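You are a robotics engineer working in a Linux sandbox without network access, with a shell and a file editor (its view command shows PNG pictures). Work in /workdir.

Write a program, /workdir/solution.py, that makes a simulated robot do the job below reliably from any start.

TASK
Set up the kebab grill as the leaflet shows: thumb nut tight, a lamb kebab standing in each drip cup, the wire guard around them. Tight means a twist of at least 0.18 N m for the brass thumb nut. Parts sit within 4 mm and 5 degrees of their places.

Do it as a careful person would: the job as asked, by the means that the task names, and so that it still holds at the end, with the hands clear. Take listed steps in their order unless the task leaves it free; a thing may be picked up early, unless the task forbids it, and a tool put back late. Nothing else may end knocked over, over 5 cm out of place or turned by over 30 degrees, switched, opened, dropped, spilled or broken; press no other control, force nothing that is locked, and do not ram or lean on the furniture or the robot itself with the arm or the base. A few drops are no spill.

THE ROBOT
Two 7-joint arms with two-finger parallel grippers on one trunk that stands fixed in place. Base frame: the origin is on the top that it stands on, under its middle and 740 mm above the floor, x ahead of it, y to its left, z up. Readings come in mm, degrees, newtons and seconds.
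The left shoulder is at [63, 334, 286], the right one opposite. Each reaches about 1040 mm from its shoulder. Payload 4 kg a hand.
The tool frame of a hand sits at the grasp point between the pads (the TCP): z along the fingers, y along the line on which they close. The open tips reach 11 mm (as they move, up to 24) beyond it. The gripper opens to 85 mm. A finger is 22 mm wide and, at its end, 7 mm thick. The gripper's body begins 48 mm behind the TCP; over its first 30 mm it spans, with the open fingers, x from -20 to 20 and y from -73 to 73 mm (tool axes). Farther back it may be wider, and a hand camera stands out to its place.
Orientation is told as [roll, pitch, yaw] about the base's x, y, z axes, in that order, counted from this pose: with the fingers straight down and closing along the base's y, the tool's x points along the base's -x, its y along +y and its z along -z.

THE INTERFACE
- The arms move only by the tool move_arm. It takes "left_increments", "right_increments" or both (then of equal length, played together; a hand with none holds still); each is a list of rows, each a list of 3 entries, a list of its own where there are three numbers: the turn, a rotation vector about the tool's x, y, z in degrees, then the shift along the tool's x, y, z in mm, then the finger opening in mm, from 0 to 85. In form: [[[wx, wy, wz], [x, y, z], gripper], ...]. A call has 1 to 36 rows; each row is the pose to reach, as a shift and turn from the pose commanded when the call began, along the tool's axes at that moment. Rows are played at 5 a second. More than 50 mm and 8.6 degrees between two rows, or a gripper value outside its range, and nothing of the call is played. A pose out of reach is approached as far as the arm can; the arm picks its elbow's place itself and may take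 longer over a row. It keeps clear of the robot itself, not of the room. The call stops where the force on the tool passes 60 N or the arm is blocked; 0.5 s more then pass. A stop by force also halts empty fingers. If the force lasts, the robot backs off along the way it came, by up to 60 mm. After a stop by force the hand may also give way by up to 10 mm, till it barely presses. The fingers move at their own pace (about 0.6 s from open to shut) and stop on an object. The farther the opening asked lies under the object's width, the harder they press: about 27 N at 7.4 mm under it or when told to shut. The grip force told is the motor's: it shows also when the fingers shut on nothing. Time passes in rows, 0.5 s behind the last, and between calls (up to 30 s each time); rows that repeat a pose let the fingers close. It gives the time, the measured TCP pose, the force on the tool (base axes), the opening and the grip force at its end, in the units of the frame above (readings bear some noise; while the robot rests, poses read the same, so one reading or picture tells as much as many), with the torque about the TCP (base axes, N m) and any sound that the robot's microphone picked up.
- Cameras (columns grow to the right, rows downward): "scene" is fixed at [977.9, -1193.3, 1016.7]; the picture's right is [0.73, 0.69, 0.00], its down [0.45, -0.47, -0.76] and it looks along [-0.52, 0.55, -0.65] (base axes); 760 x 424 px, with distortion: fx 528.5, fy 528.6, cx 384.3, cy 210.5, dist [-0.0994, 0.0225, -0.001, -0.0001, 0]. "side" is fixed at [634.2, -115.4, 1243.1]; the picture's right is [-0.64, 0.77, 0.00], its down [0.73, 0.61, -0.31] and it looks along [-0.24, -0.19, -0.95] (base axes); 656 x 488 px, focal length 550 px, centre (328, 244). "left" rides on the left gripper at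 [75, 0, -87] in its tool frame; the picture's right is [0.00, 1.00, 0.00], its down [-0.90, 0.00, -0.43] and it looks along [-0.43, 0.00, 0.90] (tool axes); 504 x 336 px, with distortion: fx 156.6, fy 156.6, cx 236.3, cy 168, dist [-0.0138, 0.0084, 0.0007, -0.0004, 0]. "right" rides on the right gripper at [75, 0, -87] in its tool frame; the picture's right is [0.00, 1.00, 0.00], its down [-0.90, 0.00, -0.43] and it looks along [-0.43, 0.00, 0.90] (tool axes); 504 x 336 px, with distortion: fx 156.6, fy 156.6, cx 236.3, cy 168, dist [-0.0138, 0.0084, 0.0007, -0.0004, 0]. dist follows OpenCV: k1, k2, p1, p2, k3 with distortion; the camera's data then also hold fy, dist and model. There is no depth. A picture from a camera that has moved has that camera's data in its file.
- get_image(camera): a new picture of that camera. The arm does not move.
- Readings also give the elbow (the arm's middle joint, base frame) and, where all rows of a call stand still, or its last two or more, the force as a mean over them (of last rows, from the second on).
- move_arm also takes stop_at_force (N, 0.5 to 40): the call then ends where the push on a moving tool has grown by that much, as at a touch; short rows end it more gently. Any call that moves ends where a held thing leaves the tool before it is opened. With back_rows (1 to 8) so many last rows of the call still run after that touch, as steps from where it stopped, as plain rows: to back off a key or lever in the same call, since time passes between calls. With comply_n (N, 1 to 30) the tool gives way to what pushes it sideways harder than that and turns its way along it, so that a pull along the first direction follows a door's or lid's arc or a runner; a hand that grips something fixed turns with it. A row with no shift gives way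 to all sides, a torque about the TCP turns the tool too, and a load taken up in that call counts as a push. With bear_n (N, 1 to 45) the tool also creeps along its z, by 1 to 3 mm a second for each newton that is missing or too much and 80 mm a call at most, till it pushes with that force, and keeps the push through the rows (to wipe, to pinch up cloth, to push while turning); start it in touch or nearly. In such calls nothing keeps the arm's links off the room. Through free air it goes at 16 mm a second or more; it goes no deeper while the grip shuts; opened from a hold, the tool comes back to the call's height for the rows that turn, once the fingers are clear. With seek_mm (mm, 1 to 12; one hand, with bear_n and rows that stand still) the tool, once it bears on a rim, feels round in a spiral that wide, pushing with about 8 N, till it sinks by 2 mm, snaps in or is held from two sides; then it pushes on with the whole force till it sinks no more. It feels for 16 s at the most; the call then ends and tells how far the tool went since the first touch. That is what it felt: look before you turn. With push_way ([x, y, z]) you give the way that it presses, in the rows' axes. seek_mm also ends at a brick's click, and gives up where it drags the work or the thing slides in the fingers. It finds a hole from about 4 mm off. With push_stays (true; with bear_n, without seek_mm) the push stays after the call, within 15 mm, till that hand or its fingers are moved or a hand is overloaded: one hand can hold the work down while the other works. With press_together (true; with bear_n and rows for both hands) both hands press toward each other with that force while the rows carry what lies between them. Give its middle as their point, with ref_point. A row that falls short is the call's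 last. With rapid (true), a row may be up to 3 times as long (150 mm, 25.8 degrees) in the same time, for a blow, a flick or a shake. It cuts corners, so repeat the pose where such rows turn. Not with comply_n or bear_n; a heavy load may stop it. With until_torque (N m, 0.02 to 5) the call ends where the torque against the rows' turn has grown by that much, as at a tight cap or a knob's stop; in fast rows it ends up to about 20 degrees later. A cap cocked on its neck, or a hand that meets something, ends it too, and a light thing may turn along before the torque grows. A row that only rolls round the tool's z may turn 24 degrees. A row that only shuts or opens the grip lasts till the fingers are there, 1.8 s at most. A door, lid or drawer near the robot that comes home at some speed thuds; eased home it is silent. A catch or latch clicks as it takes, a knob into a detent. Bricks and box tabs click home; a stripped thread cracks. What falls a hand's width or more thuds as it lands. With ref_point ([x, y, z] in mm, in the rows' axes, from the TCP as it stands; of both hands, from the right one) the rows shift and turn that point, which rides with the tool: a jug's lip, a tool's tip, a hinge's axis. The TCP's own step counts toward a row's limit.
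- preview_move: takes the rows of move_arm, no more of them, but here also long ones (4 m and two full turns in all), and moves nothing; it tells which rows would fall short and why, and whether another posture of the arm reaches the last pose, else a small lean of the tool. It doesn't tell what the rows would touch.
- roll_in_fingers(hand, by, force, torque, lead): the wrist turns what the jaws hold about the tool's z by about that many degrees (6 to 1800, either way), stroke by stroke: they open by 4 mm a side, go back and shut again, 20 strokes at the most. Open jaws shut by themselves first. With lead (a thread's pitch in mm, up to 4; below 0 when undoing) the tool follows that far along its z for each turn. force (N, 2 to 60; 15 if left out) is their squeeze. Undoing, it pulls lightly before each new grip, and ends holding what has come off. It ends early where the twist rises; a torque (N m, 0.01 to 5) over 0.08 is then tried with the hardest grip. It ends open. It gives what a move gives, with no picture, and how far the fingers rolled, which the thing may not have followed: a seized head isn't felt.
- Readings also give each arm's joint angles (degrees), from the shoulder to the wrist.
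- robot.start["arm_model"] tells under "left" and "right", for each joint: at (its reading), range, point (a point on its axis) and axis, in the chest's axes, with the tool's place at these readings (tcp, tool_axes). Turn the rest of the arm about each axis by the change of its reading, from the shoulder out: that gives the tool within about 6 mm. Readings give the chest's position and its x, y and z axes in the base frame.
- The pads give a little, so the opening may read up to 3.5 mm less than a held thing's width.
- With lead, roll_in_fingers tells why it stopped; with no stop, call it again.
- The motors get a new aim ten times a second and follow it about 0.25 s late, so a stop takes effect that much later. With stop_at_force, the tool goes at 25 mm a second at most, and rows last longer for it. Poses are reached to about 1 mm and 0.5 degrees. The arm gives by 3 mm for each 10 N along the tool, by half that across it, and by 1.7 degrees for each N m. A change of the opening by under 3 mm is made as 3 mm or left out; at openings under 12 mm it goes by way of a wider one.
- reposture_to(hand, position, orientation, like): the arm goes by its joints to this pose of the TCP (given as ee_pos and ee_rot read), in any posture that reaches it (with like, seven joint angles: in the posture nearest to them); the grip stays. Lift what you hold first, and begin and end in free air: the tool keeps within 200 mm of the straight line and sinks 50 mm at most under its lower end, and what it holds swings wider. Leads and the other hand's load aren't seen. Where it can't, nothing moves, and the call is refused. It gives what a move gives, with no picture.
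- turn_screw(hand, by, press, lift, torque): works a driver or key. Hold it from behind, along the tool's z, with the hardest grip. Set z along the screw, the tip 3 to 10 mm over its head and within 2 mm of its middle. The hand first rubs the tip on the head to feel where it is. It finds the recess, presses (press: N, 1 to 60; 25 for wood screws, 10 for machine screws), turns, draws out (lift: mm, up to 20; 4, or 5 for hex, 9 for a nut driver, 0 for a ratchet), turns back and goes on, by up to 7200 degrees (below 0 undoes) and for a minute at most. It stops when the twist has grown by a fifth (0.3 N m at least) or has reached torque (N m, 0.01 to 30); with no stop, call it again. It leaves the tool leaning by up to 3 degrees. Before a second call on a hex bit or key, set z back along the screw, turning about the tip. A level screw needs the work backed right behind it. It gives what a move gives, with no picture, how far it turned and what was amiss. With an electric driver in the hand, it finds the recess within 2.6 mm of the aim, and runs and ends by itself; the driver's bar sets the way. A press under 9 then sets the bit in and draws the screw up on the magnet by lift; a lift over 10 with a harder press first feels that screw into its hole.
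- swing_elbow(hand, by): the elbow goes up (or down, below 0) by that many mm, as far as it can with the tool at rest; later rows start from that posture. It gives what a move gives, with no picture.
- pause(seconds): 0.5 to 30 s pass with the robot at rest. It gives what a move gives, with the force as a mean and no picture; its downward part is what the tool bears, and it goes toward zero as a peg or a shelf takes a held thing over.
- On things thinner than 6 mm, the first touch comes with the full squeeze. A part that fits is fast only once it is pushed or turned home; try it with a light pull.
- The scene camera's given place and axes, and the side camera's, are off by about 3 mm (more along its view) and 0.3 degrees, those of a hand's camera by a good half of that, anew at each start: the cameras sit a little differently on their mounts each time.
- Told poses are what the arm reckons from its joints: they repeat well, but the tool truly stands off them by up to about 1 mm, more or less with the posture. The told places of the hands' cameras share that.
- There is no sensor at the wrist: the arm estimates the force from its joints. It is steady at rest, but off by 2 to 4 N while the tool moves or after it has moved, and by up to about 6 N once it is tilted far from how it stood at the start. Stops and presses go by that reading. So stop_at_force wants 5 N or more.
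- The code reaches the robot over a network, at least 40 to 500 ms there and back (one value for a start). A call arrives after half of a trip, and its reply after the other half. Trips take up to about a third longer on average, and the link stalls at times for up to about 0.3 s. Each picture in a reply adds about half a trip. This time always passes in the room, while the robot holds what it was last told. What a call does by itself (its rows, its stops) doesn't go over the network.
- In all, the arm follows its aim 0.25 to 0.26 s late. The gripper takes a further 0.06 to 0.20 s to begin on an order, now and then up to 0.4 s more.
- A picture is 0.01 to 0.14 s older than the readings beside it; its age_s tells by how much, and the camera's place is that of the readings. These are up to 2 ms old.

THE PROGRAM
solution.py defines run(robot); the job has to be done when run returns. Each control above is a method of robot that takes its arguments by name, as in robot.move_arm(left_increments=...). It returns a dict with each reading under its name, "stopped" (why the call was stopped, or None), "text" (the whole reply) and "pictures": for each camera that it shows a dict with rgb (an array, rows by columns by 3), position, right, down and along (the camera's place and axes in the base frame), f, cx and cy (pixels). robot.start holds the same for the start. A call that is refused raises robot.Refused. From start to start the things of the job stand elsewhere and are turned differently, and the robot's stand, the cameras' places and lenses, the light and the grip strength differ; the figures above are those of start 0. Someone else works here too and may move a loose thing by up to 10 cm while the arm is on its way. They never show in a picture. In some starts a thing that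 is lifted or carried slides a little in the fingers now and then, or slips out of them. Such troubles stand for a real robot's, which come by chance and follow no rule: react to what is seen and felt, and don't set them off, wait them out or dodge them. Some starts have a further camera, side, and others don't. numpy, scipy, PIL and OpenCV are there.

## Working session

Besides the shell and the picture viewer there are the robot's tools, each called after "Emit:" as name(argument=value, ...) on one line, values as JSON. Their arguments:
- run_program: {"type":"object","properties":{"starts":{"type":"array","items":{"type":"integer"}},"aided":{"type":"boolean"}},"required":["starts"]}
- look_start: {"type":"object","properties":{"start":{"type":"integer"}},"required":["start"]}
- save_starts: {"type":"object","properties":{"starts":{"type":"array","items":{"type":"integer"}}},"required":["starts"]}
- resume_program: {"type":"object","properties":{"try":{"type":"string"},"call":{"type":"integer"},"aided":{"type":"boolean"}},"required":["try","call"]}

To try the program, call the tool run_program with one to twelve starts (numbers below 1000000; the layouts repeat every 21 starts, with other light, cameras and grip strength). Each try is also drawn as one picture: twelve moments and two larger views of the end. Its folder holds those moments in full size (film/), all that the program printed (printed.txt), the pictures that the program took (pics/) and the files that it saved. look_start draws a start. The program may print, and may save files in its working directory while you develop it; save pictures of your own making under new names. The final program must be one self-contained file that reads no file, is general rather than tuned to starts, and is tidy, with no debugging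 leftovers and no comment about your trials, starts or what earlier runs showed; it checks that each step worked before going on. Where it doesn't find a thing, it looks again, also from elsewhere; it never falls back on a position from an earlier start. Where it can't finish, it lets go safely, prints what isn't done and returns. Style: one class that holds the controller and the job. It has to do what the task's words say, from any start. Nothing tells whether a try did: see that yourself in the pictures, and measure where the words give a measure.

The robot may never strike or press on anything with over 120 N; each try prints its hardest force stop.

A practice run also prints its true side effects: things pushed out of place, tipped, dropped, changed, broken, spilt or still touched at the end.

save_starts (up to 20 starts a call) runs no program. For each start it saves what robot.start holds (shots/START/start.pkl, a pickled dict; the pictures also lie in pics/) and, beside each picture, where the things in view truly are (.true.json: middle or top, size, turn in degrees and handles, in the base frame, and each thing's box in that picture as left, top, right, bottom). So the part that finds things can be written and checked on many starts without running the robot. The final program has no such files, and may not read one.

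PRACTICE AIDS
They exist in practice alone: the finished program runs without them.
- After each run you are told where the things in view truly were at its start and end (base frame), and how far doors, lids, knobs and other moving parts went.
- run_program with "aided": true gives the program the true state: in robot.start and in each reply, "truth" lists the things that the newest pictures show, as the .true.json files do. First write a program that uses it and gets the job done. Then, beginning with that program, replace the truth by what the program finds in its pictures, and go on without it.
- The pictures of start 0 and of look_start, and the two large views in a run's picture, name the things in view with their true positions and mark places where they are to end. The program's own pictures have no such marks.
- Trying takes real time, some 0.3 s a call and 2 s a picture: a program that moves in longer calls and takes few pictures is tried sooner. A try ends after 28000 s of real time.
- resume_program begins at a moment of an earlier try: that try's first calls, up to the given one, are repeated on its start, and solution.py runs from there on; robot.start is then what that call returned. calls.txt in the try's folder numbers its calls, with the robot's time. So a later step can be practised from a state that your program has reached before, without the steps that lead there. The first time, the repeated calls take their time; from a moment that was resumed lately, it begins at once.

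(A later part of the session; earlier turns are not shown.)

```bash
cd /workdir; cat dev/src/7_job.py
```

```text
    # ---------------------------------------------------------------- taking a part

    def holds(self, hand, grip):
        if grip.shut is None:
            return self.now[hand + '_grasp_force'] > 3.
        return abs(self.now[hand + '_opening'] - grip.width - .5) < 3.5

    def squeeze(self, hand, part, grip):
        """Shut the fingers on a part. Meat must not be crushed: it is gripped step by step, and a kebab's
        handle only once nothing wider is in the way."""
        steps = np.arange(30., 16., -3.1) if grip.shut is None else [19., grip.shut] if part.kind == 'kebab' else [grip.shut]
        for opening in steps:
            self.fingers(hand, opening)
            if self.now[hand + '_grasp_force'] > 6:
                break
        return self.holds(hand, grip)

    def check_hold(self, hand):
        if not self.holds(hand, self.load[hand].grip):
            raise RuntimeError(f'the {self.load[hand].kind} slipped out')

    def take(self, plan):
        """Look closely, grip and lift. Returns the plan that was followed, or None if a new one is needed."""
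        part, hand, kind = plan.part, plan.hand, plan.part.kind
        planned = part.pose = plan.pick @ np.linalg.inv(plan.grip.local)
        large = kind == 'guard' or kind in ('tube', 'kebab') and part.pose[2, 2] < .7
        views = self.look(self.top(part), 220. if large else 170., (hand,), self.bearing(plan.pick[:3, 0]), 20. * (kind == 'kebab'))
        if views:
            self.examine(part, views)
        if np.abs(self.apply(part.pose - planned, self.part_points(kind))).max() > 4:
            plan = self.plan(part, plan.grips, [plan.goal], (hand,))
            if plan is None:
                return None
            planned = part.pose = plan.pick @ np.linalg.inv(plan.grip.local)
        self.misses.append(plan.pick)
        self.opening[hand] = self.gap[hand] = plan.grip.gap
        if not self.travel(hand, self.shifted(plan.pick, 65 * UP)):
            raise RuntimeError(f'there is no clear way to the {kind}')
        self.examine(part, views + [self.snap(hand)])
        pick = part.pose @ np.linalg.inv(planned) @ plan.pick
        away = UP - pick[2, 1] * pick[:3, 1]
        near = self.shifted(pick, 28 * away)
        self.move(hand, near, 12., stop_at_force=9)
        self.settle(hand, near)
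        self.move(hand, self.shifted(self.aim[hand], -28 * away), 4., stop_at_force=8)
        if np.linalg.norm(self.pose(hand)[:3, 3] - pick[:3, 3]) < 4:
            if self.squeeze(hand, part, plan.grip):
                self.misses.pop()
                self.lift(hand, part, plan.grip)
                return plan
            self.fingers(hand, plan.grip.gap)
        self.move(hand, self.shifted(self.aim[hand], 65 * away), 20.)
        raise RuntimeError(f'the fingers did not get hold of the {kind}')

    def lift(self, hand, part, grip):
        """Note how the part sits between the pads, and raise it."""
        tool, racked = self.pose(hand), part.kind == 'kebab' and self.stands('kebab', part.pose)
        hold = np.linalg.inv(tool) @ part.pose
        if part.kind != 'guard':
            axis = hold[:3, 2] * [1, 0, 1] / np.hypot(hold[0, 2], hold[2, 2])
            hold = self.nudged(hold, grip.pivot, np.r_[0., 0., 0., self.swing(hold[:3, 2], axis)])
            hold[1, 3] = 0.
        part.hold, part.grip, part.origin, self.load[hand] = hold, grip, self.aim[hand], part
        self.rise(hand, 75. if racked else 45.)
        self.check_hold(hand)
        if racked:
            self.find_tip(hand, part, tool)
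        elif part.kind == 'guard':
            self.refit_hold(part, self.snap(hand))

    def find_tip(self, hand, part, tool):
        """A kebab leans in its rack; the hole that it has left tells where its tip is in the grip."""
        view = self.snap(hand)
        offsets = np.stack(np.meshgrid(np.arange(-11., 11.1, .5), np.arange(-11., 11.1, .5), [0.]), -1).reshape(-1, 3)
        spots = part.pose[:3, 3] * [1, 1, 0] + RACK_Z * UP + offsets[np.linalg.norm(offsets, axis=1) < 11]
        around = self.flat(np.arange(0., 360., 45.))
        hole, rim = (self.sample(self.hue(view, 'light'), self.project(view, spots[:, None] + radius * around)) for radius in (.7, 6.))
        depth = np.quantile(rim, .25, axis=1) - hole.mean(axis=1)
        part.hole = spots[depth.argmax()] if depth.max() > .15 else None
        if part.hole is not None:
            top = part.pose[:3, 3] + 180 * UP
            axis = np.linalg.solve(tool[:3, :3], top - part.hole) * [1, 0, 1]
            part.hold = self.nudged(part.hold, 180., np.r_[0., 0., 0., self.swing(part.hold[:3, 2], axis / np.linalg.norm(axis))])

    # ---------------------------------------------------------------- placing a part

    def plumb(self, tool, hold, foot):
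        """The tool pose near `tool` that has the held part upright with its foot at `foot`."""
        axes = (tool @ hold)[:3, :3]
        return self.frame(foot, self.turn(self.swing(axes[:, 2], UP)) @ axes) @ np.linalg.inv(hold)

    def refit_hold(self, part, view):
        """See how the part sits in the fingers now; the picture tells little along its line of sight."""
        if part.kind == 'guard':
            return self.refit_guard(part, view)
        if part.kind == 'kebab':
            return self.refit_kebab(part, view) if part.grip.odd and part.grip.tilt > 10 else None
        pose, side, none = view.tool @ part.hold, view.tool[:3, 1], np.zeros(3)
        ray = pose[:3, 3] + MARKS[part.kind].rims[0][1] * pose[:3, 2] - view.pose[:3, 3]
        across = np.cross(side, ray / np.linalg.norm(ray))
        shifts = [np.r_[2.5 * across, none], np.r_[.5 * side, none]]
        (shifted, score), (turned, better) = (
            self.fit([view], part.kind, self.fit([view], part.kind, pose, freedoms, 1., 8)[0], np.array(freedoms) / 2, 0., 8)
            for freedoms in (shifts, shifts + [np.r_[none, 5 * side]]))
        part.hold = np.linalg.inv(view.tool) @ (turned if better > score + .1 * (part.kind != 'tube') else shifted)

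    def refit_guard(self, part, view):
        """The guard hangs from its rim and may sag or swing any way."""
        spread, best = np.array([3., 1.5, 3., 7., 6., 3.]), np.zeros(6)

        def swung(trials):
            return self.frame(trials[..., :3], self.turn(trials[..., 3:])) @ part.hold

        for soft, share in ((2.5, 1.), (1., .4), (0., .2)):
            best, top = self.climb(lambda trials: self.match(view, 'guard', view.tool @ swung(trials), soft)
                                   - .003 * ((trials / spread) ** 2).sum(axis=1), best, share * spread, 10, 300)
        part.hold = swung(best)
        if top < .2:
            raise RuntimeError('the guard hangs askew')

    def refit_kebab(self, part, view):
        """A kebab that was picked up lying may have swung about the pads; the picture can't tell a small swing."""
        pose, side = view.tool @ part.hold, view.tool[:3, 1]

        def swung(trials):
            return self.nudged(pose, part.grip.pivot, np.c_[trials[:, :1] * pose[:3, 2], trials[:, 1:] * side])

        best, _ = self.climb(lambda trials: self.stripes(view, 'kebab', swung(trials), .5) - .004 * ((trials / [1.5, 4.]) ** 2).sum(axis=1),
                             np.zeros(2), [1.5, 4.])
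        if abs(best[1]) > 3:
            part.hold = np.linalg.inv(view.tool) @ swung(best[None])[0]

    def height(self, hand, goal):
        """How far the foot of the held part is over its place."""
        return (self.pose(hand) @ self.load[hand].hold)[2, 3] - goal.pose[2, 3]

    def lower(self, hand, goal, height, step):
        """Let the held part down to `height` over its place, or till it bears. Returns whether it does."""
        stopped = self.move(hand, self.shifted(self.aim[hand], (height - self.height(hand, goal)) * UP), step, stop_at_force=7)
        self.check_hold(hand)
        return stopped

    def feel_in(self, hand):
        """Feel round for the hole or the rim under the held part."""
        self.play(hand, np.array([self.aim[hand]] * 3), bear_n=8, seek_mm=4, push_way=(-self.aim[hand][2, :3]).tolist())
        self.aim[hand] = self.pose(hand)

    def touch(self, hand, goal, pose):
        """Bring the held part over the tool pose `pose` and let it down. Returns its height then."""
        over = self.shifted(pose, max(self.height(hand, goal), goal.entry + 7) * UP)
        self.move(hand, self.shifted(self.aim[hand], (over[2, 3] - self.aim[hand][2, 3]) * UP), 10.)
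        self.move(hand, over, 10.)
        self.settle(hand, over, 1.)
        if self.height(hand, goal) < goal.entry + 9 or not self.lower(hand, goal, goal.entry + 7, 10.):
            self.settle(hand, self.shifted(pose, (goal.entry + 7) * UP))
            self.lower(hand, goal, -8., 2.5 if goal.entry > 50 else 1.4)
        return self.height(hand, goal)

    def insert(self, hand, part, goal):
        """Aim the held part by a picture and let it down all the way."""
        for _ in range(3):
            view = self.snap(hand)
            self.refit_hold(part, view)
            if part.kind != 'guard' and self.track([view]) > 15:
                raise RuntimeError('the grill was moved')
            pose = self.plumb(self.aim[hand], part.hold, self.goal(part.kind, goal.seat).pose[:3, 3])
            depth = PLACES[part.kind].slack
            if part.kind == 'nut':
                depth = self.touch(hand, goal, self.shifted(pose, 4.5 * pose[:3, 1])) - 1.4
            if depth < self.touch(hand, goal, pose) < goal.entry + 6:
                self.feel_in(hand)
                self.lower(hand, goal, -8., 2.5 if goal.entry > 50 else 1.4)
            height = self.height(hand, goal)
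            if height < depth and (part.kind != 'kebab' or height > -6.5):
                return
            self.move(hand, self.shifted(self.aim[hand], (goal.drop - height if part.kind in ('kebab', 'guard') else 18) * UP), 10.)
        raise RuntimeError(f'the {part.kind} does not go into its place')

    def release(self, hand, spread):
        part = self.load[hand]
        part.pose = self.pose(hand) @ part.hold
        self.fingers(hand, min(part.grip.width + spread, 85.))
        self.load[hand] = None

    def carry(self, hand, pose):
        if not self.travel(hand, pose):
            raise RuntimeError(f'there is no clear way for the {self.load[hand].kind}')
        self.check_hold(hand)

    def put(self, plan):
        """Bring the held part to its place on the grill, let go and see that it's there."""
        part, hand, goal = plan.part, plan.hand, plan.goal
        part.seat = goal.seat
        self.carry(hand, self.plumb(plan.put, part.hold, goal.pose[:3, 3] + goal.drop * UP))
        self.insert(hand, part, goal)
        self.release(hand, goal.spread)
        tight = part.kind == 'nut' and self.tighten(hand, part)
        self.rise(hand, 50.)
        if not (tight if part.kind == 'nut' else self.seated(part)):
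            raise RuntimeError(f'the {part.kind} does not sit as it should')
        part.placed = True
        if part.kind == 'cup':
            self.cups[goal.seat] = part

    def set_down(self, hand, pose, spread):
        """Let the held part down with the tool at `pose`, and let go."""
        self.carry(hand, self.shifted(pose, 45 * UP))
        self.move(hand, self.shifted(pose, 12 * UP), 8., stop_at_force=7)
        self.move(hand, self.shifted(pose, -2 * UP), 2., stop_at_force=7)
        if self.aim[hand][2, 3] > pose[2, 3] + 15:
            self.feel_in(hand)
        self.release(hand, spread)
        self.rise(hand, 50.)

    def seated(self, part):
        """Whether a look from above, or failing that a second one, shows the part in its place."""
        kind = part.kind
        for side in (None, self.bearing(self.middle(part) - self.grill)):
            top = self.goal(kind, part.seat).pose[:3, 3] + SHAPES[kind][-1][2] * UP
            views = self.look(top, 260. if kind in ('ring', 'cup') else 200., slant=20. * (kind == 'kebab' or side is not None), side=side)
            if not views:
                return side is None
            self.track(views)
            place = self.goal(kind, part.seat).pose
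            if kind == 'kebab':
                views += self.look(top, 200., (self.busy,), slant=30., side=self.bearing(views[0].pose[:3, 3] - top) + 90)
                handle, score = self.fit_handle(views, place)
                pose = self.nudged(place, 0., np.r_[0., 0., 0., self.swing(UP, (handle[:3, 3] - place[:3, 3]) / 180 + UP)])
            else:
                pose, score = self.fit(views, kind, place, np.eye(6)[:2] * 1.5, .7, 8, 48)
            if score > (.55 if kind == 'kebab' else .3) and np.linalg.norm(pose[:3, 3] - place[:3, 3]) < 4.5:
                part.pose = pose
                return True
        return False

    def tighten(self, hand, nut):
        """Run the nut down its stud and turn the wrist back. Returns whether it took the twist twice in a row."""
        self.fingers(hand, GRIPS['nut'].gap)
        poses = self.alike('nut', self.frame(nut.pose[:3, 3])) @ self.grip_frame('nut', 0., 1.)
        pose = poses[np.argmax(poses[:, :3, 1] @ self.aim[hand][:3, 1])]
        self.move(hand, pose, 5.)
        self.settle(hand, pose)
        wrist, stops = self.now[hand + '_joint angles'][6], ''
        while not stops.endswith('xx') and len(stops) < 6:
            self.now = self.robot.roll_in_fingers(hand=hand, by=1080, force=15, torque=NUT_TORQUE, lead=1)
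            stops += 'x' if any(word in (self.now['stopped'] or '') for word in ('twist', 'too hard')) else '-'
        self.aim[hand] = self.pose(hand)
        self.opening[hand] = self.gap[hand] = GRIPS['nut'].gap
        self.move(hand, self.shifted(self.aim[hand], 25 * UP), 12.)
        back = np.sign(self.shoulder[hand][1]) * (wrist - self.now[hand + '_joint angles'][6])
        self.play(hand, self.aim[hand] @ self.frame(axes=self.spin(np.linspace(0., back, int(abs(back) / 8) + 2)[1:])))
        nut.pose[2, 3] = NUT_Z
        return stops.endswith('xx')

    # ---------------------------------------------------------------- the job

    def bring(self, kind):
        """Take a part of this kind to its place, or to a stopover. Till that is done, the part is in doubt,
        and then whatever may have leant on it."""
        self.doubt = self.loose(kind)[0]
        plan = self.choose(kind)
        self.doubt, origin = plan.part, self.middle(plan.part)
        plan = self.take(plan)
        if plan and plan.goal.final:
            self.put(plan)
        elif plan:
            self.set_down(plan.hand, plan.put, plan.goal.spread)
        if not plan:
            self.doubt = None
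        elif plan.goal.final or plan.part.pose[2, 2] > .99:
            self.doubt = next((part for part in self.beside(origin) if part.fallen and abs(part.pose[2, 2]) < .98), None)

    def unload(self, hand):
        """After a mishap: put what the hand still holds back where it came from, or note where it was lost."""
        part = self.load[hand]
        if self.holds(hand, part.grip):
            self.balked.append((part.kind, part.seat))
            self.rise(hand, 20.)
            self.set_down(hand, part.origin, part.grip.gap - part.grip.width)
        else:
            self.release(hand, 25.)
            self.rise(hand, 40.)

    def prepare(self):
        """Get the arms ready and learn where everything is, keeping over the tallest part meanwhile."""
        views = [self.view_of(picture, camera) for camera, picture in self.robot.start['pictures'].items()]
        self.unknown = [(0., 0., 3000., -1., 195.)]
        for hand in HANDS:
            self.unwind(hand)
        self.find_grill(views)
        for hand in HANDS[::1 if self.busy == 'left' else -1]:
            self.check_camera(hand)
        self.survey()

    def work(self):
        """Place the parts in the leaflet's order. Whatever goes wrong, find out how things stand and go on.
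        The grill is looked over when troubles pile up, and before the guard goes on."""
        least = np.inf
        while left := [kind for kind in PLACES for _ in range(self.wanted(kind))]:
            if len(left) < least:
                least, steps, troubles, review = len(left), 0, [], left == ['guard']
                tiles = [(x, y, 0.) for x in (30., -240.) for y in (-300., 300., 0., -600., 600.)]
            steps += 1
            if len(troubles) > 8 or steps > 40 or not tiles and not self.loose(left[0]):
                raise RuntimeError(troubles[-1] if troubles and self.loose(left[0]) else f'the {left[0]} is not to be had')
            try:
                if self.load[self.busy]:
                    self.unload(self.busy)
                elif self.doubt:
                    point = self.middle(self.doubt)
                    self.forget(self.doubt)
                    self.doubt = None
                    self.search(point)
                elif review:
                    review = False
                    self.search(self.grill)
                elif self.loose(left[0]):
                    self.bring(left[0])
                else:
                    self.search(self.grill + tiles.pop(0))
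            except (RuntimeError, self.robot.Refused) as error:
                troubles.append(error)
                review = len(troubles) % 2 == 0

    def run(self):
        try:
            self.prepare()
            self.work()
        except (RuntimeError, self.robot.Refused) as error:
            print('Not done:', ', '.join(f'{self.wanted(kind)} {kind}' for kind in PLACES if self.wanted(kind)), f'({error})')
        for hand in HANDS:
            with contextlib.suppress(RuntimeError, self.robot.Refused):
                if self.load[hand]:
                    self.move(hand, self.shifted(self.aim[hand], -300 * UP), 5., stop_at_force=7)
                    self.release(hand, 20.)
                    self.rise(hand, 50.)
                self.rest(hand)


def run(robot):
    KebabGrill(robot).run()
```

```bash
cd /workdir; cat dev/src/3_vision.py dev/src/5_parts.py
```

```text
    # ---------------------------------------------------------------- pictures

    def view_of(self, picture, camera):
        """A picture with its lens, its place and, for a hand's camera, the tool's pose."""
        axes = np.array([picture['right'], picture['down'], picture['along']], float).T
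        left, _, right = np.linalg.svd(axes)
        view = Item(camera=camera, rgb=np.asarray(picture['rgb'], np.float32),
                    told=self.frame(picture['position'], left @ right),
                    focal=np.array([picture['f'], picture.get('fy', picture['f'])]),
                    centre=np.array([picture['cx'], picture['cy']]) - .5,
                    dist=np.array(picture.get('dist', [0.] * 5), float))
        view.pose = view.told @ self.mount.get(camera, np.eye(4))
        if camera in HANDS:
            view.tool, view.gap = self.pose(camera), self.now[camera + '_opening']
        return view

    @staticmethod
    def lens(view, local):
        """Pixels of points given in the camera's frame; those out of its field land far outside."""
        depth = np.maximum(local[..., 2], 1e-3)
        x, y = np.clip(local[..., 0] / depth, -2.5, 2.5), np.clip(local[..., 1] / depth, -2.5, 2.5)
        k1, k2, p1, p2, k3 = view.dist
        square = x * x + y * y
        scale = 1 + square * (k1 + square * (k2 + square * k3))
        bent = np.stack([x * scale + 2 * p1 * x * y + p2 * (square + 2 * x * x),
                         y * scale + 2 * p2 * x * y + p1 * (square + 2 * y * y)], -1)
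        field = 1.3 * np.sum((np.array(view.rgb.shape[1::-1]) / 2 / view.focal) ** 2)
        return np.where((square < field)[..., None], bent * view.focal + view.centre, -99.)

    @classmethod
    def project(cls, view, points):
        return cls.lens(view, (points - view.pose[:3, 3]) @ view.pose[:3, :3])

    @staticmethod
    def on_level(view, pixels, height):
        """Where the rays of the pixels meet a level plane."""
        matrix = np.diag([*view.focal, 1.])
        matrix[:2, 2] = view.centre
        plain = cv2.undistortPoints(np.asarray(pixels, float).reshape(-1, 1, 2), matrix, view.dist)[:, 0]
        rays = np.c_[plain, np.ones(len(plain))] @ view.pose[:3, :3].T
        return view.pose[:3, 3] + rays * (height - view.pose[2, 3]) / np.minimum(rays[:, 2:], -1e-3)

    @staticmethod
    def sample(image, pixels):
        """The image between its pixels; 0 outside."""
        spots = pixels.reshape(-1, 2).astype(np.float32)
        grid = np.zeros((-(-len(spots) // 512), 512, 2), np.float32)
        grid.reshape(-1, 2)[:len(spots)] = spots
        values = cv2.remap(image, grid, None, cv2.INTER_LINEAR)
        return values.reshape((-1,) + image.shape[2:])[:len(spots)].reshape(pixels.shape[:-1] + image.shape[2:])

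    @staticmethod
    def blur(image, sigma):
        return cv2.GaussianBlur(image, (0, 0), sigma)

    @staticmethod
    def climb(score, start, spread, rounds=14, count=120):
        """Maximise a function of many trial vectors at once by narrowing random trials."""
        chance = np.random.default_rng(0)
        middle, spread = np.array(start, float), np.diag(np.square(np.array(spread, float)))
        best, top = middle, -np.inf
        for _ in range(rounds):
            trials = chance.multivariate_normal(middle, spread, count, method='eigh')
            trials[0], trials[1] = middle, best
            values = score(trials)
            elite = trials[np.argsort(values)[-count // 8:]]
            best, top = elite[-1], values.max()
            spread = .3 * spread + .7 * (elite - middle).T @ (elite - middle) / len(elite)
            middle = elite.mean(axis=0)
        return best, top

    def snap(self, camera):
        return self.view_of(self.robot.get_image(camera=camera)['pictures'][camera], camera)

    def in_sight(self, view):
        """1 for the pixels that the fingers don't cover, else 0."""
        if not hasattr(view, 'sight'):
            view.sight = np.ones(view.rgb.shape[:2], np.float32)
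            if view.camera in HANDS:
                for box in self.finger_boxes(np.clip(view.gap, 0, 85)):
                    pixels = self.project(view, self.apply(view.tool, self.box_points(box, 4.)))
                    pixels = pixels[pixels[:, 0] > -99].round().astype(np.int32)
                    cv2.fillConvexPoly(view.sight, cv2.convexHull(pixels), 0.)
            view.sight = cv2.erode(view.sight, np.ones((3, 3)), borderValue=0)
        return view.sight

    def viewpoints(self, target, distance, hands, heading, slant, side):
        """Hands and poses from which their cameras look down on `target`, the best first."""
        headings, tilts, rays = (grid.ravel() for grid in np.meshgrid(
            np.arange(0., 360., 15.), [-25., -10., 5., 20., 35.], [0., 12., 22.]))
        axes = self.facing(headings, tilts)
        ray = (axes @ np.c_[-np.sin(np.radians(rays)), 0 * rays, np.cos(np.radians(rays))][..., None])[..., 0]
        poses = self.frame(target - distance * ray - axes @ CAMERA, axes)
        cost = .3 * abs(np.degrees(np.arccos(np.clip(-ray[:, 2], -1, 1))) - slant) + .1 * abs(rays - 12) + .03 * abs(tilts)
        if heading is not None:
            cost += .15 * abs(self.wrap(headings - heading, 180.))
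        if side is not None:
            cost += .15 * abs(self.wrap(self.bearing(-ray) - side))
        spots = []
        for hand in hands:
            score = self.rate(hand, self.shifted(poses, -15 * UP), [0.], self.body_points(hand), self.posts(hand))
            roll = abs(self.posture(hand, poses).roll - self.posture(hand, self.aim[hand]).roll)
            merit = score - cost - .015 * roll + 3 * (hand == self.busy)
            spots += [Item(merit=merit[index], hand=hand, pose=poses[index]) for index in np.flatnonzero(score > 0)]
        return sorted(spots, key=lambda spot: -spot.merit)

    def look(self, target, distance, hands=HANDS, heading=None, slant=0., side=None):
        """A list with a picture of `target` from a hand's camera; empty if no hand gets there.
        The camera keeps near the line of `heading`, and looks down at `slant` from `side`."""
        for spot in self.viewpoints(target, distance, hands, heading, slant, side)[:20:4]:
            if self.travel(spot.hand, spot.pose):
                return [self.snap(spot.hand)]
        return []

    # ---------------------------------------------------------------- finding the round parts

    def edges(self, view, soft=0.):
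        """For each pixel the direction of the edge there, as its doubled angle, scaled by its clarity."""
        if not hasattr(view, 'edges'):
            logs = np.log(self.blur(view.rgb, .7) + 15)
            layers = 2.5 * logs - 1.5 * logs.mean(axis=-1, keepdims=True)
            x, y = cv2.Scharr(layers, -1, 1, 0) / 32, cv2.Scharr(layers, -1, 0, 1) / 32
            xx, yy, xy = (x * x).sum(-1), (y * y).sum(-1), (x * y).sum(-1)
            scale = self.in_sight(view) / (1.5 * self.blur(xx + yy, 2.) + .4 * (xx + yy) + .003)
            view.edges = {0.: np.dstack([(yy - xx) * scale, -2 * xy * scale])}
        if soft not in view.edges:
            view.edges[soft] = self.blur(view.edges[0.], soft) * (1 + soft / 2)
        return view.edges[soft]

    def along(self, view, pixels, tangents, soft):
        """How well edges of the picture run through the pixels in the given directions."""
        field, (x, y) = self.sample(self.edges(view, soft), pixels), np.moveaxis(tangents, -1, 0)
        return (field[..., 0] * (x * x - y * y) + field[..., 1] * 2 * x * y) / (x * x + y * y + 1e-6)

    def match(self, view, kind, poses, soft=0.):
        """How well a part of this kind shows at each of the poses, from 0 to about 1."""
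        marks = MARKS[kind]
        local = (np.linalg.inv(view.pose) @ poses).astype(np.float32)
        eye = np.linalg.inv(local)[:, :3, 3]

        def seen(points):
            return self.lens(view, self.apply(local, points.astype(np.float32)))

        total = np.zeros(len(poses))
        for radius, height, weight in marks.rims:
            around = self.flat(np.linspace(0., 360., int(12 + radius), endpoint=False))
            pixels = seen(radius * around + height * UP)
            values = self.along(view, pixels, np.roll(pixels, 1, axis=1) - np.roll(pixels, -1, axis=1), soft)
            if weight < 0:
                values *= 2 * (eye @ around.T > radius)
            total += abs(weight) * values.mean(axis=1)
        if marks.hole:
            height, inner, outer, weight = marks.hole
            around = self.flat(np.arange(0., 360., 45.))
            hole, wall = (self.sample(self.hue(view, 'light'), seen(radius * around + height * UP)) for radius in (inner, outer))
            shown = self.sample(self.in_sight(view), seen(outer * around + height * UP)).min(axis=1)
            total += weight * shown * np.tanh((wall - hole) / .3).mean(axis=1)
        if marks.sides:
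            radius, low, high, weight = marks.sides
            graze = np.degrees(np.arccos(np.minimum(radius / np.hypot(eye[:, 0], eye[:, 1]), 1.)))
            for side in (-1, 1):
                pixels = seen(radius * self.flat(self.bearing(eye) + side * graze)[:, None]
                              + np.linspace(low, high, 16)[:, None] * UP)
                total += weight / 2 * self.along(view, pixels, np.gradient(pixels, axis=1), soft).mean(axis=1) * (graze > 0)
        return total

    def nudged(self, pose, pivot, changes):
        """The pose shifted by changes[:3] and turned by changes[3:] about the point `pivot` up its axis."""
        centre = pose[:3, 3] + pivot * pose[:3, 2]
        axes = self.turn(changes[..., 3:]) @ pose[:3, :3]
        return self.frame(centre + changes[..., :3] - pivot * axes[..., 2], axes)

    @staticmethod
    def part(kind, pose, score):
        return Item(kind=kind, pose=pose, score=score, placed=False, fallen=False, seat=None)

    @staticmethod
    def stands(kind, pose):
        return pose[2, 2] > (.99 if kind == 'kebab' else .7)

    def measure(self, kind, pose):
        """The way of matching that suits a part at this pose."""
        if kind in ('tube', 'guard') or self.stands(kind, pose):
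            return self.match
        return self.stripes if kind == 'kebab' else self.outline

    def fit(self, views, kind, pose, freedoms, soft=0., rounds=12, count=100, measure=None):
        """The best match near `pose`; the rows of `freedoms` are the likely shifts and turns."""
        freedoms, measure = np.array(freedoms, float), measure or self.measure(kind, pose)
        pivot = MARKS[kind].rims[0][1] if measure == self.match else SHAPES[kind][-1][2] / 2

        def score(trials):
            poses = self.nudged(pose, pivot, trials @ freedoms)
            return sum(measure(view, kind, poses, soft) for view in views) / len(views) - .004 * (trials ** 2).sum(axis=1)

        best, top = self.climb(score, np.zeros(len(freedoms)), np.ones(len(freedoms)), rounds, count)
        return self.nudged(pose, pivot, best @ freedoms), top

    def refit(self, views, kind, pose, shift=3., lean=16., measure=None):
        """Fit a loose part, first roughly and then finely. Returns its pose and how well it shows."""
        freedoms = np.zeros((5, 6))
        freedoms[:3, :3], freedoms[3:, 3:] = shift * np.eye(3), lean * pose[:3, :2].T
        pose, _ = self.fit(views, kind, pose, freedoms, 1.2, 9, 120, measure)
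        return self.fit(views, kind, pose, freedoms / 2.5, 0., 9, 80, measure)

    def sights(self, view, points):
        """How much a picture counts for each point: nothing where it's hidden, more where it's near."""
        shown = self.sample(self.in_sight(view), self.project(view, points)) > .9
        return shown * (300 / np.linalg.norm(points - view.pose[:3, 3], axis=-1)) ** 3

    def witnesses(self, views, point, most=4):
        """The pictures that show the surroundings of a point best."""
        points = point + 20 * self.flat(np.arange(0., 360., 90.))
        weights = np.array([self.sights(view, points).min() for view in views])
        return [views[index] for index in np.argsort(-weights)[:most] if weights[index] > 0]

    def mapped(self, views, grid, measure):
        """The mean over the pictures of `measure(view, points)` on a grid of points."""
        total, weight = np.zeros(grid.shape[:-1]), np.full(grid.shape[:-1], .3)
        for view in views:
            share = self.sights(view, grid)
            shown = share > .1
            if shown.any():
                total[shown] += share[shown] * measure(view, grid[shown])
                weight[shown] += share[shown]
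        return (total / weight).astype(np.float32)

    def disc_map(self, views, grid, radius, stuff=None, sign=1.):
        """How much there seems to be a disc at each point, with more of `stuff` in it than around it."""
        around = radius * self.flat(np.linspace(0., 360., int(14 + radius / 6), endpoint=False))

        def measure(view, points):
            middle, rim = self.project(view, points[:, None]), self.project(view, points[:, None] + around)
            value = self.along(view, rim, np.roll(rim, 1, axis=1) - np.roll(rim, -1, axis=1), 1.2).mean(axis=1)
            if stuff is None:
                return value
            inside, outside = (self.sample(self.hue(view, stuff), middle + share * (rim - middle)) for share in (.65, 1.35))
            return .6 * value + .4 * np.clip(sign * (inside - outside) / .15, -1, 1).mean(axis=1)

        return self.mapped(views, grid, measure)

    @staticmethod
    def peaks(scores, grid, least, most):
        scores = scores + np.linspace(0, 1e-6, scores.size).reshape(scores.shape)
        spots = np.argwhere((scores == ndimage.maximum_filter(scores, 11)) & (scores > least))
        return [grid[tuple(spot)] for spot in sorted(spots, key=lambda spot: -scores[tuple(spot)])[:most]]

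    @staticmethod
    def grid(low, high, step=4.):
        """Evenly spaced points on the top."""
        return np.stack(np.meshgrid(np.arange(low[0], high[0], step), np.arange(low[1], high[1], step), [0.]), -1)[:, :, 0]

    def mosaic(self, views, grid, stuff):
        return self.mapped(views, grid, lambda view, points: self.sample(self.hue(view, stuff), self.project(view, points)))

    def slabs(self, image, grid, half, most):
        """The likeliest rectangles that are brighter in the image than their border, as (x, y, yaw)."""
        reach = np.full(2, 4 * (np.hypot(*half) // 4) + 24)
        offsets, yaws, scores = self.grid(-reach, reach + 1), np.arange(0., 180., 7.5), []
        for yaw in yaws:
            beyond = (abs(offsets @ self.spin(yaw))[..., :2] - half).max(axis=-1)
            inside, border = beyond < 0, (beyond > 2) & (beyond < 16)
            scores.append(cv2.filter2D(image, -1, inside / inside.sum() - border / border.sum()))
        return self.peaks(np.max(scores, axis=0), grid + yaws[np.argmax(scores, axis=0), None] * UP, .05, most)

    def find_board(self, views, grid):
        """The board that some of the parts lie on, or None."""
        image = self.mosaic(views, grid + BOARD_Z * UP, 'pale')
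        outward = self.flat(np.arange(0., 360., 90.))[:, None]
        border = (outward + np.linspace(-.95, .95, 24)[:, None] * np.cross(UP, outward)) * [*BOARD_HALF, 0.]

        def score(trials):
            poses = self.frame(trials * [1, 1, 0], self.spin(trials[:, 2]))
            inside, outside = (self.sample(image, (self.apply(poses, points.reshape(-1, 3)) - grid[0, 0])[..., :2] / 4)
                               for points in (border - 3 * outward, border + 3 * outward))
            sides = np.tanh((inside - outside) / .5).reshape(len(trials), 4, -1).mean(axis=2)
            return (sides.mean(axis=1) + sides.min(axis=1)) / 2

        guesses = self.slabs(np.maximum(image, -.15), grid, BOARD_HALF, 4)
        fits = [self.climb(score, guess + [0, 0, turn], [9., 9., 4.], count=240) for guess in guesses for turn in (0, 90)]
        best, top = max(fits, key=lambda fit: fit[1], default=(None, 0.))
        return self.frame(best * [1, 1, 0], self.spin(best[2])) if top > .15 else None

    def roughness(self, views, pose):
        """How uneven the face of a supposed cap looks."""
        points = np.vstack([radius * self.flat(np.arange(0., 360., 20.)) for radius in (8., 12., 16., 20.)])
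        slopes = points + UP
        shades = [self.sample(self.hue(view, 'light'), self.project(view, self.apply(pose, points + 14 * UP))) for view in views]
        return np.median([np.std(shade - slopes @ np.linalg.lstsq(slopes, shade)[0]) for shade in shades])

    def identify(self, views, point, kinds=('cup', 'cap', 'ring')):
        """The part whose widest rim is at about `point`; it may lean on something."""
        views, found = self.witnesses(views, point), []
        for lean in ([0., 0., 0.], *(30 * self.flat(np.arange(0., 360., 90.)))) if views else ():
            for kind in kinds:
                pivot = MARKS[kind].rims[0][1]
                guess = self.nudged(self.frame(point - pivot * UP), pivot, np.r_[0., 0., 0., lean])
                pose, score = self.refit(views, kind, guess, 4., 14.)
                if kind == 'cap':
                    score -= np.clip(3 * (self.roughness(views, pose) - .04), 0, .3)
                found.append(self.part(kind, pose, score))
            found.sort(key=lambda part: -part.score)
            if found[0].score > .66:
                break
            kinds = [part.kind for part in found[:1]]
        return found[0] if found else None

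    def find_small(self, views, grid, known=()):
        """The cups, the cap, the ring and the nut, but for those at the known places."""
        found = []
        discs = np.maximum(*(self.disc_map(views, grid + height * UP, 23.5, 'warmth', -1.) for height in (14., 27.)))
        nuts = self.disc_map(views, grid + 21 * UP, 14.5, 'brass')
        for scores, most, kinds in ((discs, 12, ('cup', 'cap', 'ring')), (nuts, 4, ('nut',))):
            for point in self.peaks(scores, grid + 21 * UP, .45, most):
                if all(np.hypot(*(point - place)[:2]) > 20 for place in known) and np.hypot(*(point - self.grill)[:2]) > 115:
                    found.append(self.identify(views, point, kinds))
        return [part for part in found if part and part.score > .35]

    def find_tube(self, views, grid):
        """The glass tube, standing or lying."""
        apart = np.linalg.norm(grid - self.grill, axis=-1) > 115
        tops = self.peaks(self.disc_map(views, grid + 135 * UP, 22.) * apart, grid + 135 * UP, .25, 3)
        guesses = [self.frame(top - 130 * UP) for top in tops]
        cool = cv2.morphologyEx(self.mosaic(views, grid + 27 * UP, 'warmth'), cv2.MORPH_BLACKHAT, np.ones((17, 17)))
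        for x, y, yaw in self.slabs(np.tanh(cool / .1) * apart, grid, (65., 23.), 4):
            guesses.append(self.frame([x, y, 27.] - 65 * self.flat(yaw), self.turn(self.swing(UP, self.flat(yaw)))))
        found = []
        for guess in guesses:
            seen = self.witnesses(views, guess[:3, 3] + 100 * guess[:3, 2])
            if seen:
                pose, score = self.refit(seen, 'tube', guess, 4., 3.)
                found.append(self.part('tube', pose, score))
        return sorted((part for part in found if part.score > .35), key=lambda part: -part.score)[:1]

    def kebab_score(self, view, poses):
        """How much there seems to be meat under a dark handle at each pose."""
        meat, handle = (self.project(view, self.apply(poses, np.linspace(*span)[:, None] * UP))
                        for span in ((50., 135., 10), (148., 176., 5)))
        dark = self.sample(self.hue(view, 'black'), handle) * (1 - self.sample(self.hue(view, 'meat'), handle))
        return (self.sample(self.hue(view, 'meat'), meat).mean(axis=-1) * np.maximum(dark.mean(axis=-1), 0)) ** .5

    def find_kebabs(self, views, grid):
        """The kebabs that stand in their rack."""
        scores = self.mapped(views, grid + 165 * UP, lambda view, points: self.kebab_score(view, self.frame(points - 165 * UP)))
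        fits = [self.fit_handle(views, self.frame(point)) for point in self.peaks(scores, grid + BOARD_Z * UP, .15, SEATS + 2)
                if np.hypot(*(point - self.grill)[:2]) > 115]
        return [self.part('kebab', pose, score) for pose, score in fits if score > .55]

    def fit_handle(self, views, pose):
        """An upright kebab with its handle where the pictures have it, and how well that shows."""
        views = self.witnesses(views, pose[:3, 3] + 170 * UP)

        def score(trials):
            poses = self.shifted(pose, trials * [1, 1, 0])
            total = sum(self.match(view, 'kebab', poses, .7) + self.kebab_score(view, poses) for view in views)
            return total / max(len(views), 1) - .001 * (trials ** 2).sum(axis=1)

        best, top = self.climb(score, np.zeros(3), [4., 4., 0.], 8, 100)
        return self.shifted(pose, best), top

    def fit_rack(self, kebabs):
        """The rack, from the kebabs that stand in its holes."""
        feet = np.array([part.pose[:3, 3] * [1, 1, 0] for part in kebabs])
        known = None if self.rack is None else self.apply(self.rack, HOLES)

        def score(trials):
            holes = self.apply(self.frame(trials * [1, 1, 0], self.spin(trials[:, 2])), HOLES)
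            misfit = np.minimum(np.linalg.norm(holes[:, None] - feet[:, None], axis=-1).min(axis=2), 25.)
            return -(misfit ** 2).sum(axis=1) - (0. if known is None else np.linalg.norm(holes - known, axis=-1).sum(axis=1) / 4)

        best, _ = max((self.climb(score, feet.mean(axis=0) + yaw * UP, [30., 30., 20.], count=320) for yaw in range(0, 360, 60)),
                      key=lambda fit: fit[1])
        return self.frame(best * [1, 1, 0], self.spin(best[2]))

    def fit_guard(self, views, pose, shift=4.):
        """The guard near `pose`, with x toward one of its two black tabs, and how well it shows."""
        pose, score = self.fit(views, 'guard', pose, np.diag([shift, shift, 1., 1., 1., 0.])[:5], 1.)
        poses = pose @ self.frame(axes=self.spin(np.arange(-90., 90.)))
        marks = np.array([(x, y, 145.) for y in (-20., -10., 0., 10., 20.) for x in (-112., -106., 106., 112.)])
        weights = np.repeat([-1.5, 1., 1., 1., -1.5], 4)
        dark = 0.
        for view in views:
            pixels = self.project(view, self.apply(poses, marks))
            cool = np.clip(1 - 8 * self.sample(self.hue(view, 'warmth'), pixels), 0, 1)
            shown = self.sample(self.in_sight(view), pixels).reshape(-1, 5, 4).min(axis=1)
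            dark += (self.sample(self.hue(view, 'black'), pixels) * cool * np.tile(shown, 5)) @ weights
        return poses[ndimage.gaussian_filter1d(dark, 1.5, mode='wrap').argmax()], score

    def find_guard(self, views, grid):
        for point in self.peaks(self.disc_map(views, grid + 148 * UP, GUARD_RADIUS), grid, .3, 1):
            pose, score = self.fit_guard(self.witnesses(views, point + 148 * UP), self.frame(point))
            if score > .35:
                return [self.part('guard', pose, score)]
        return []
```

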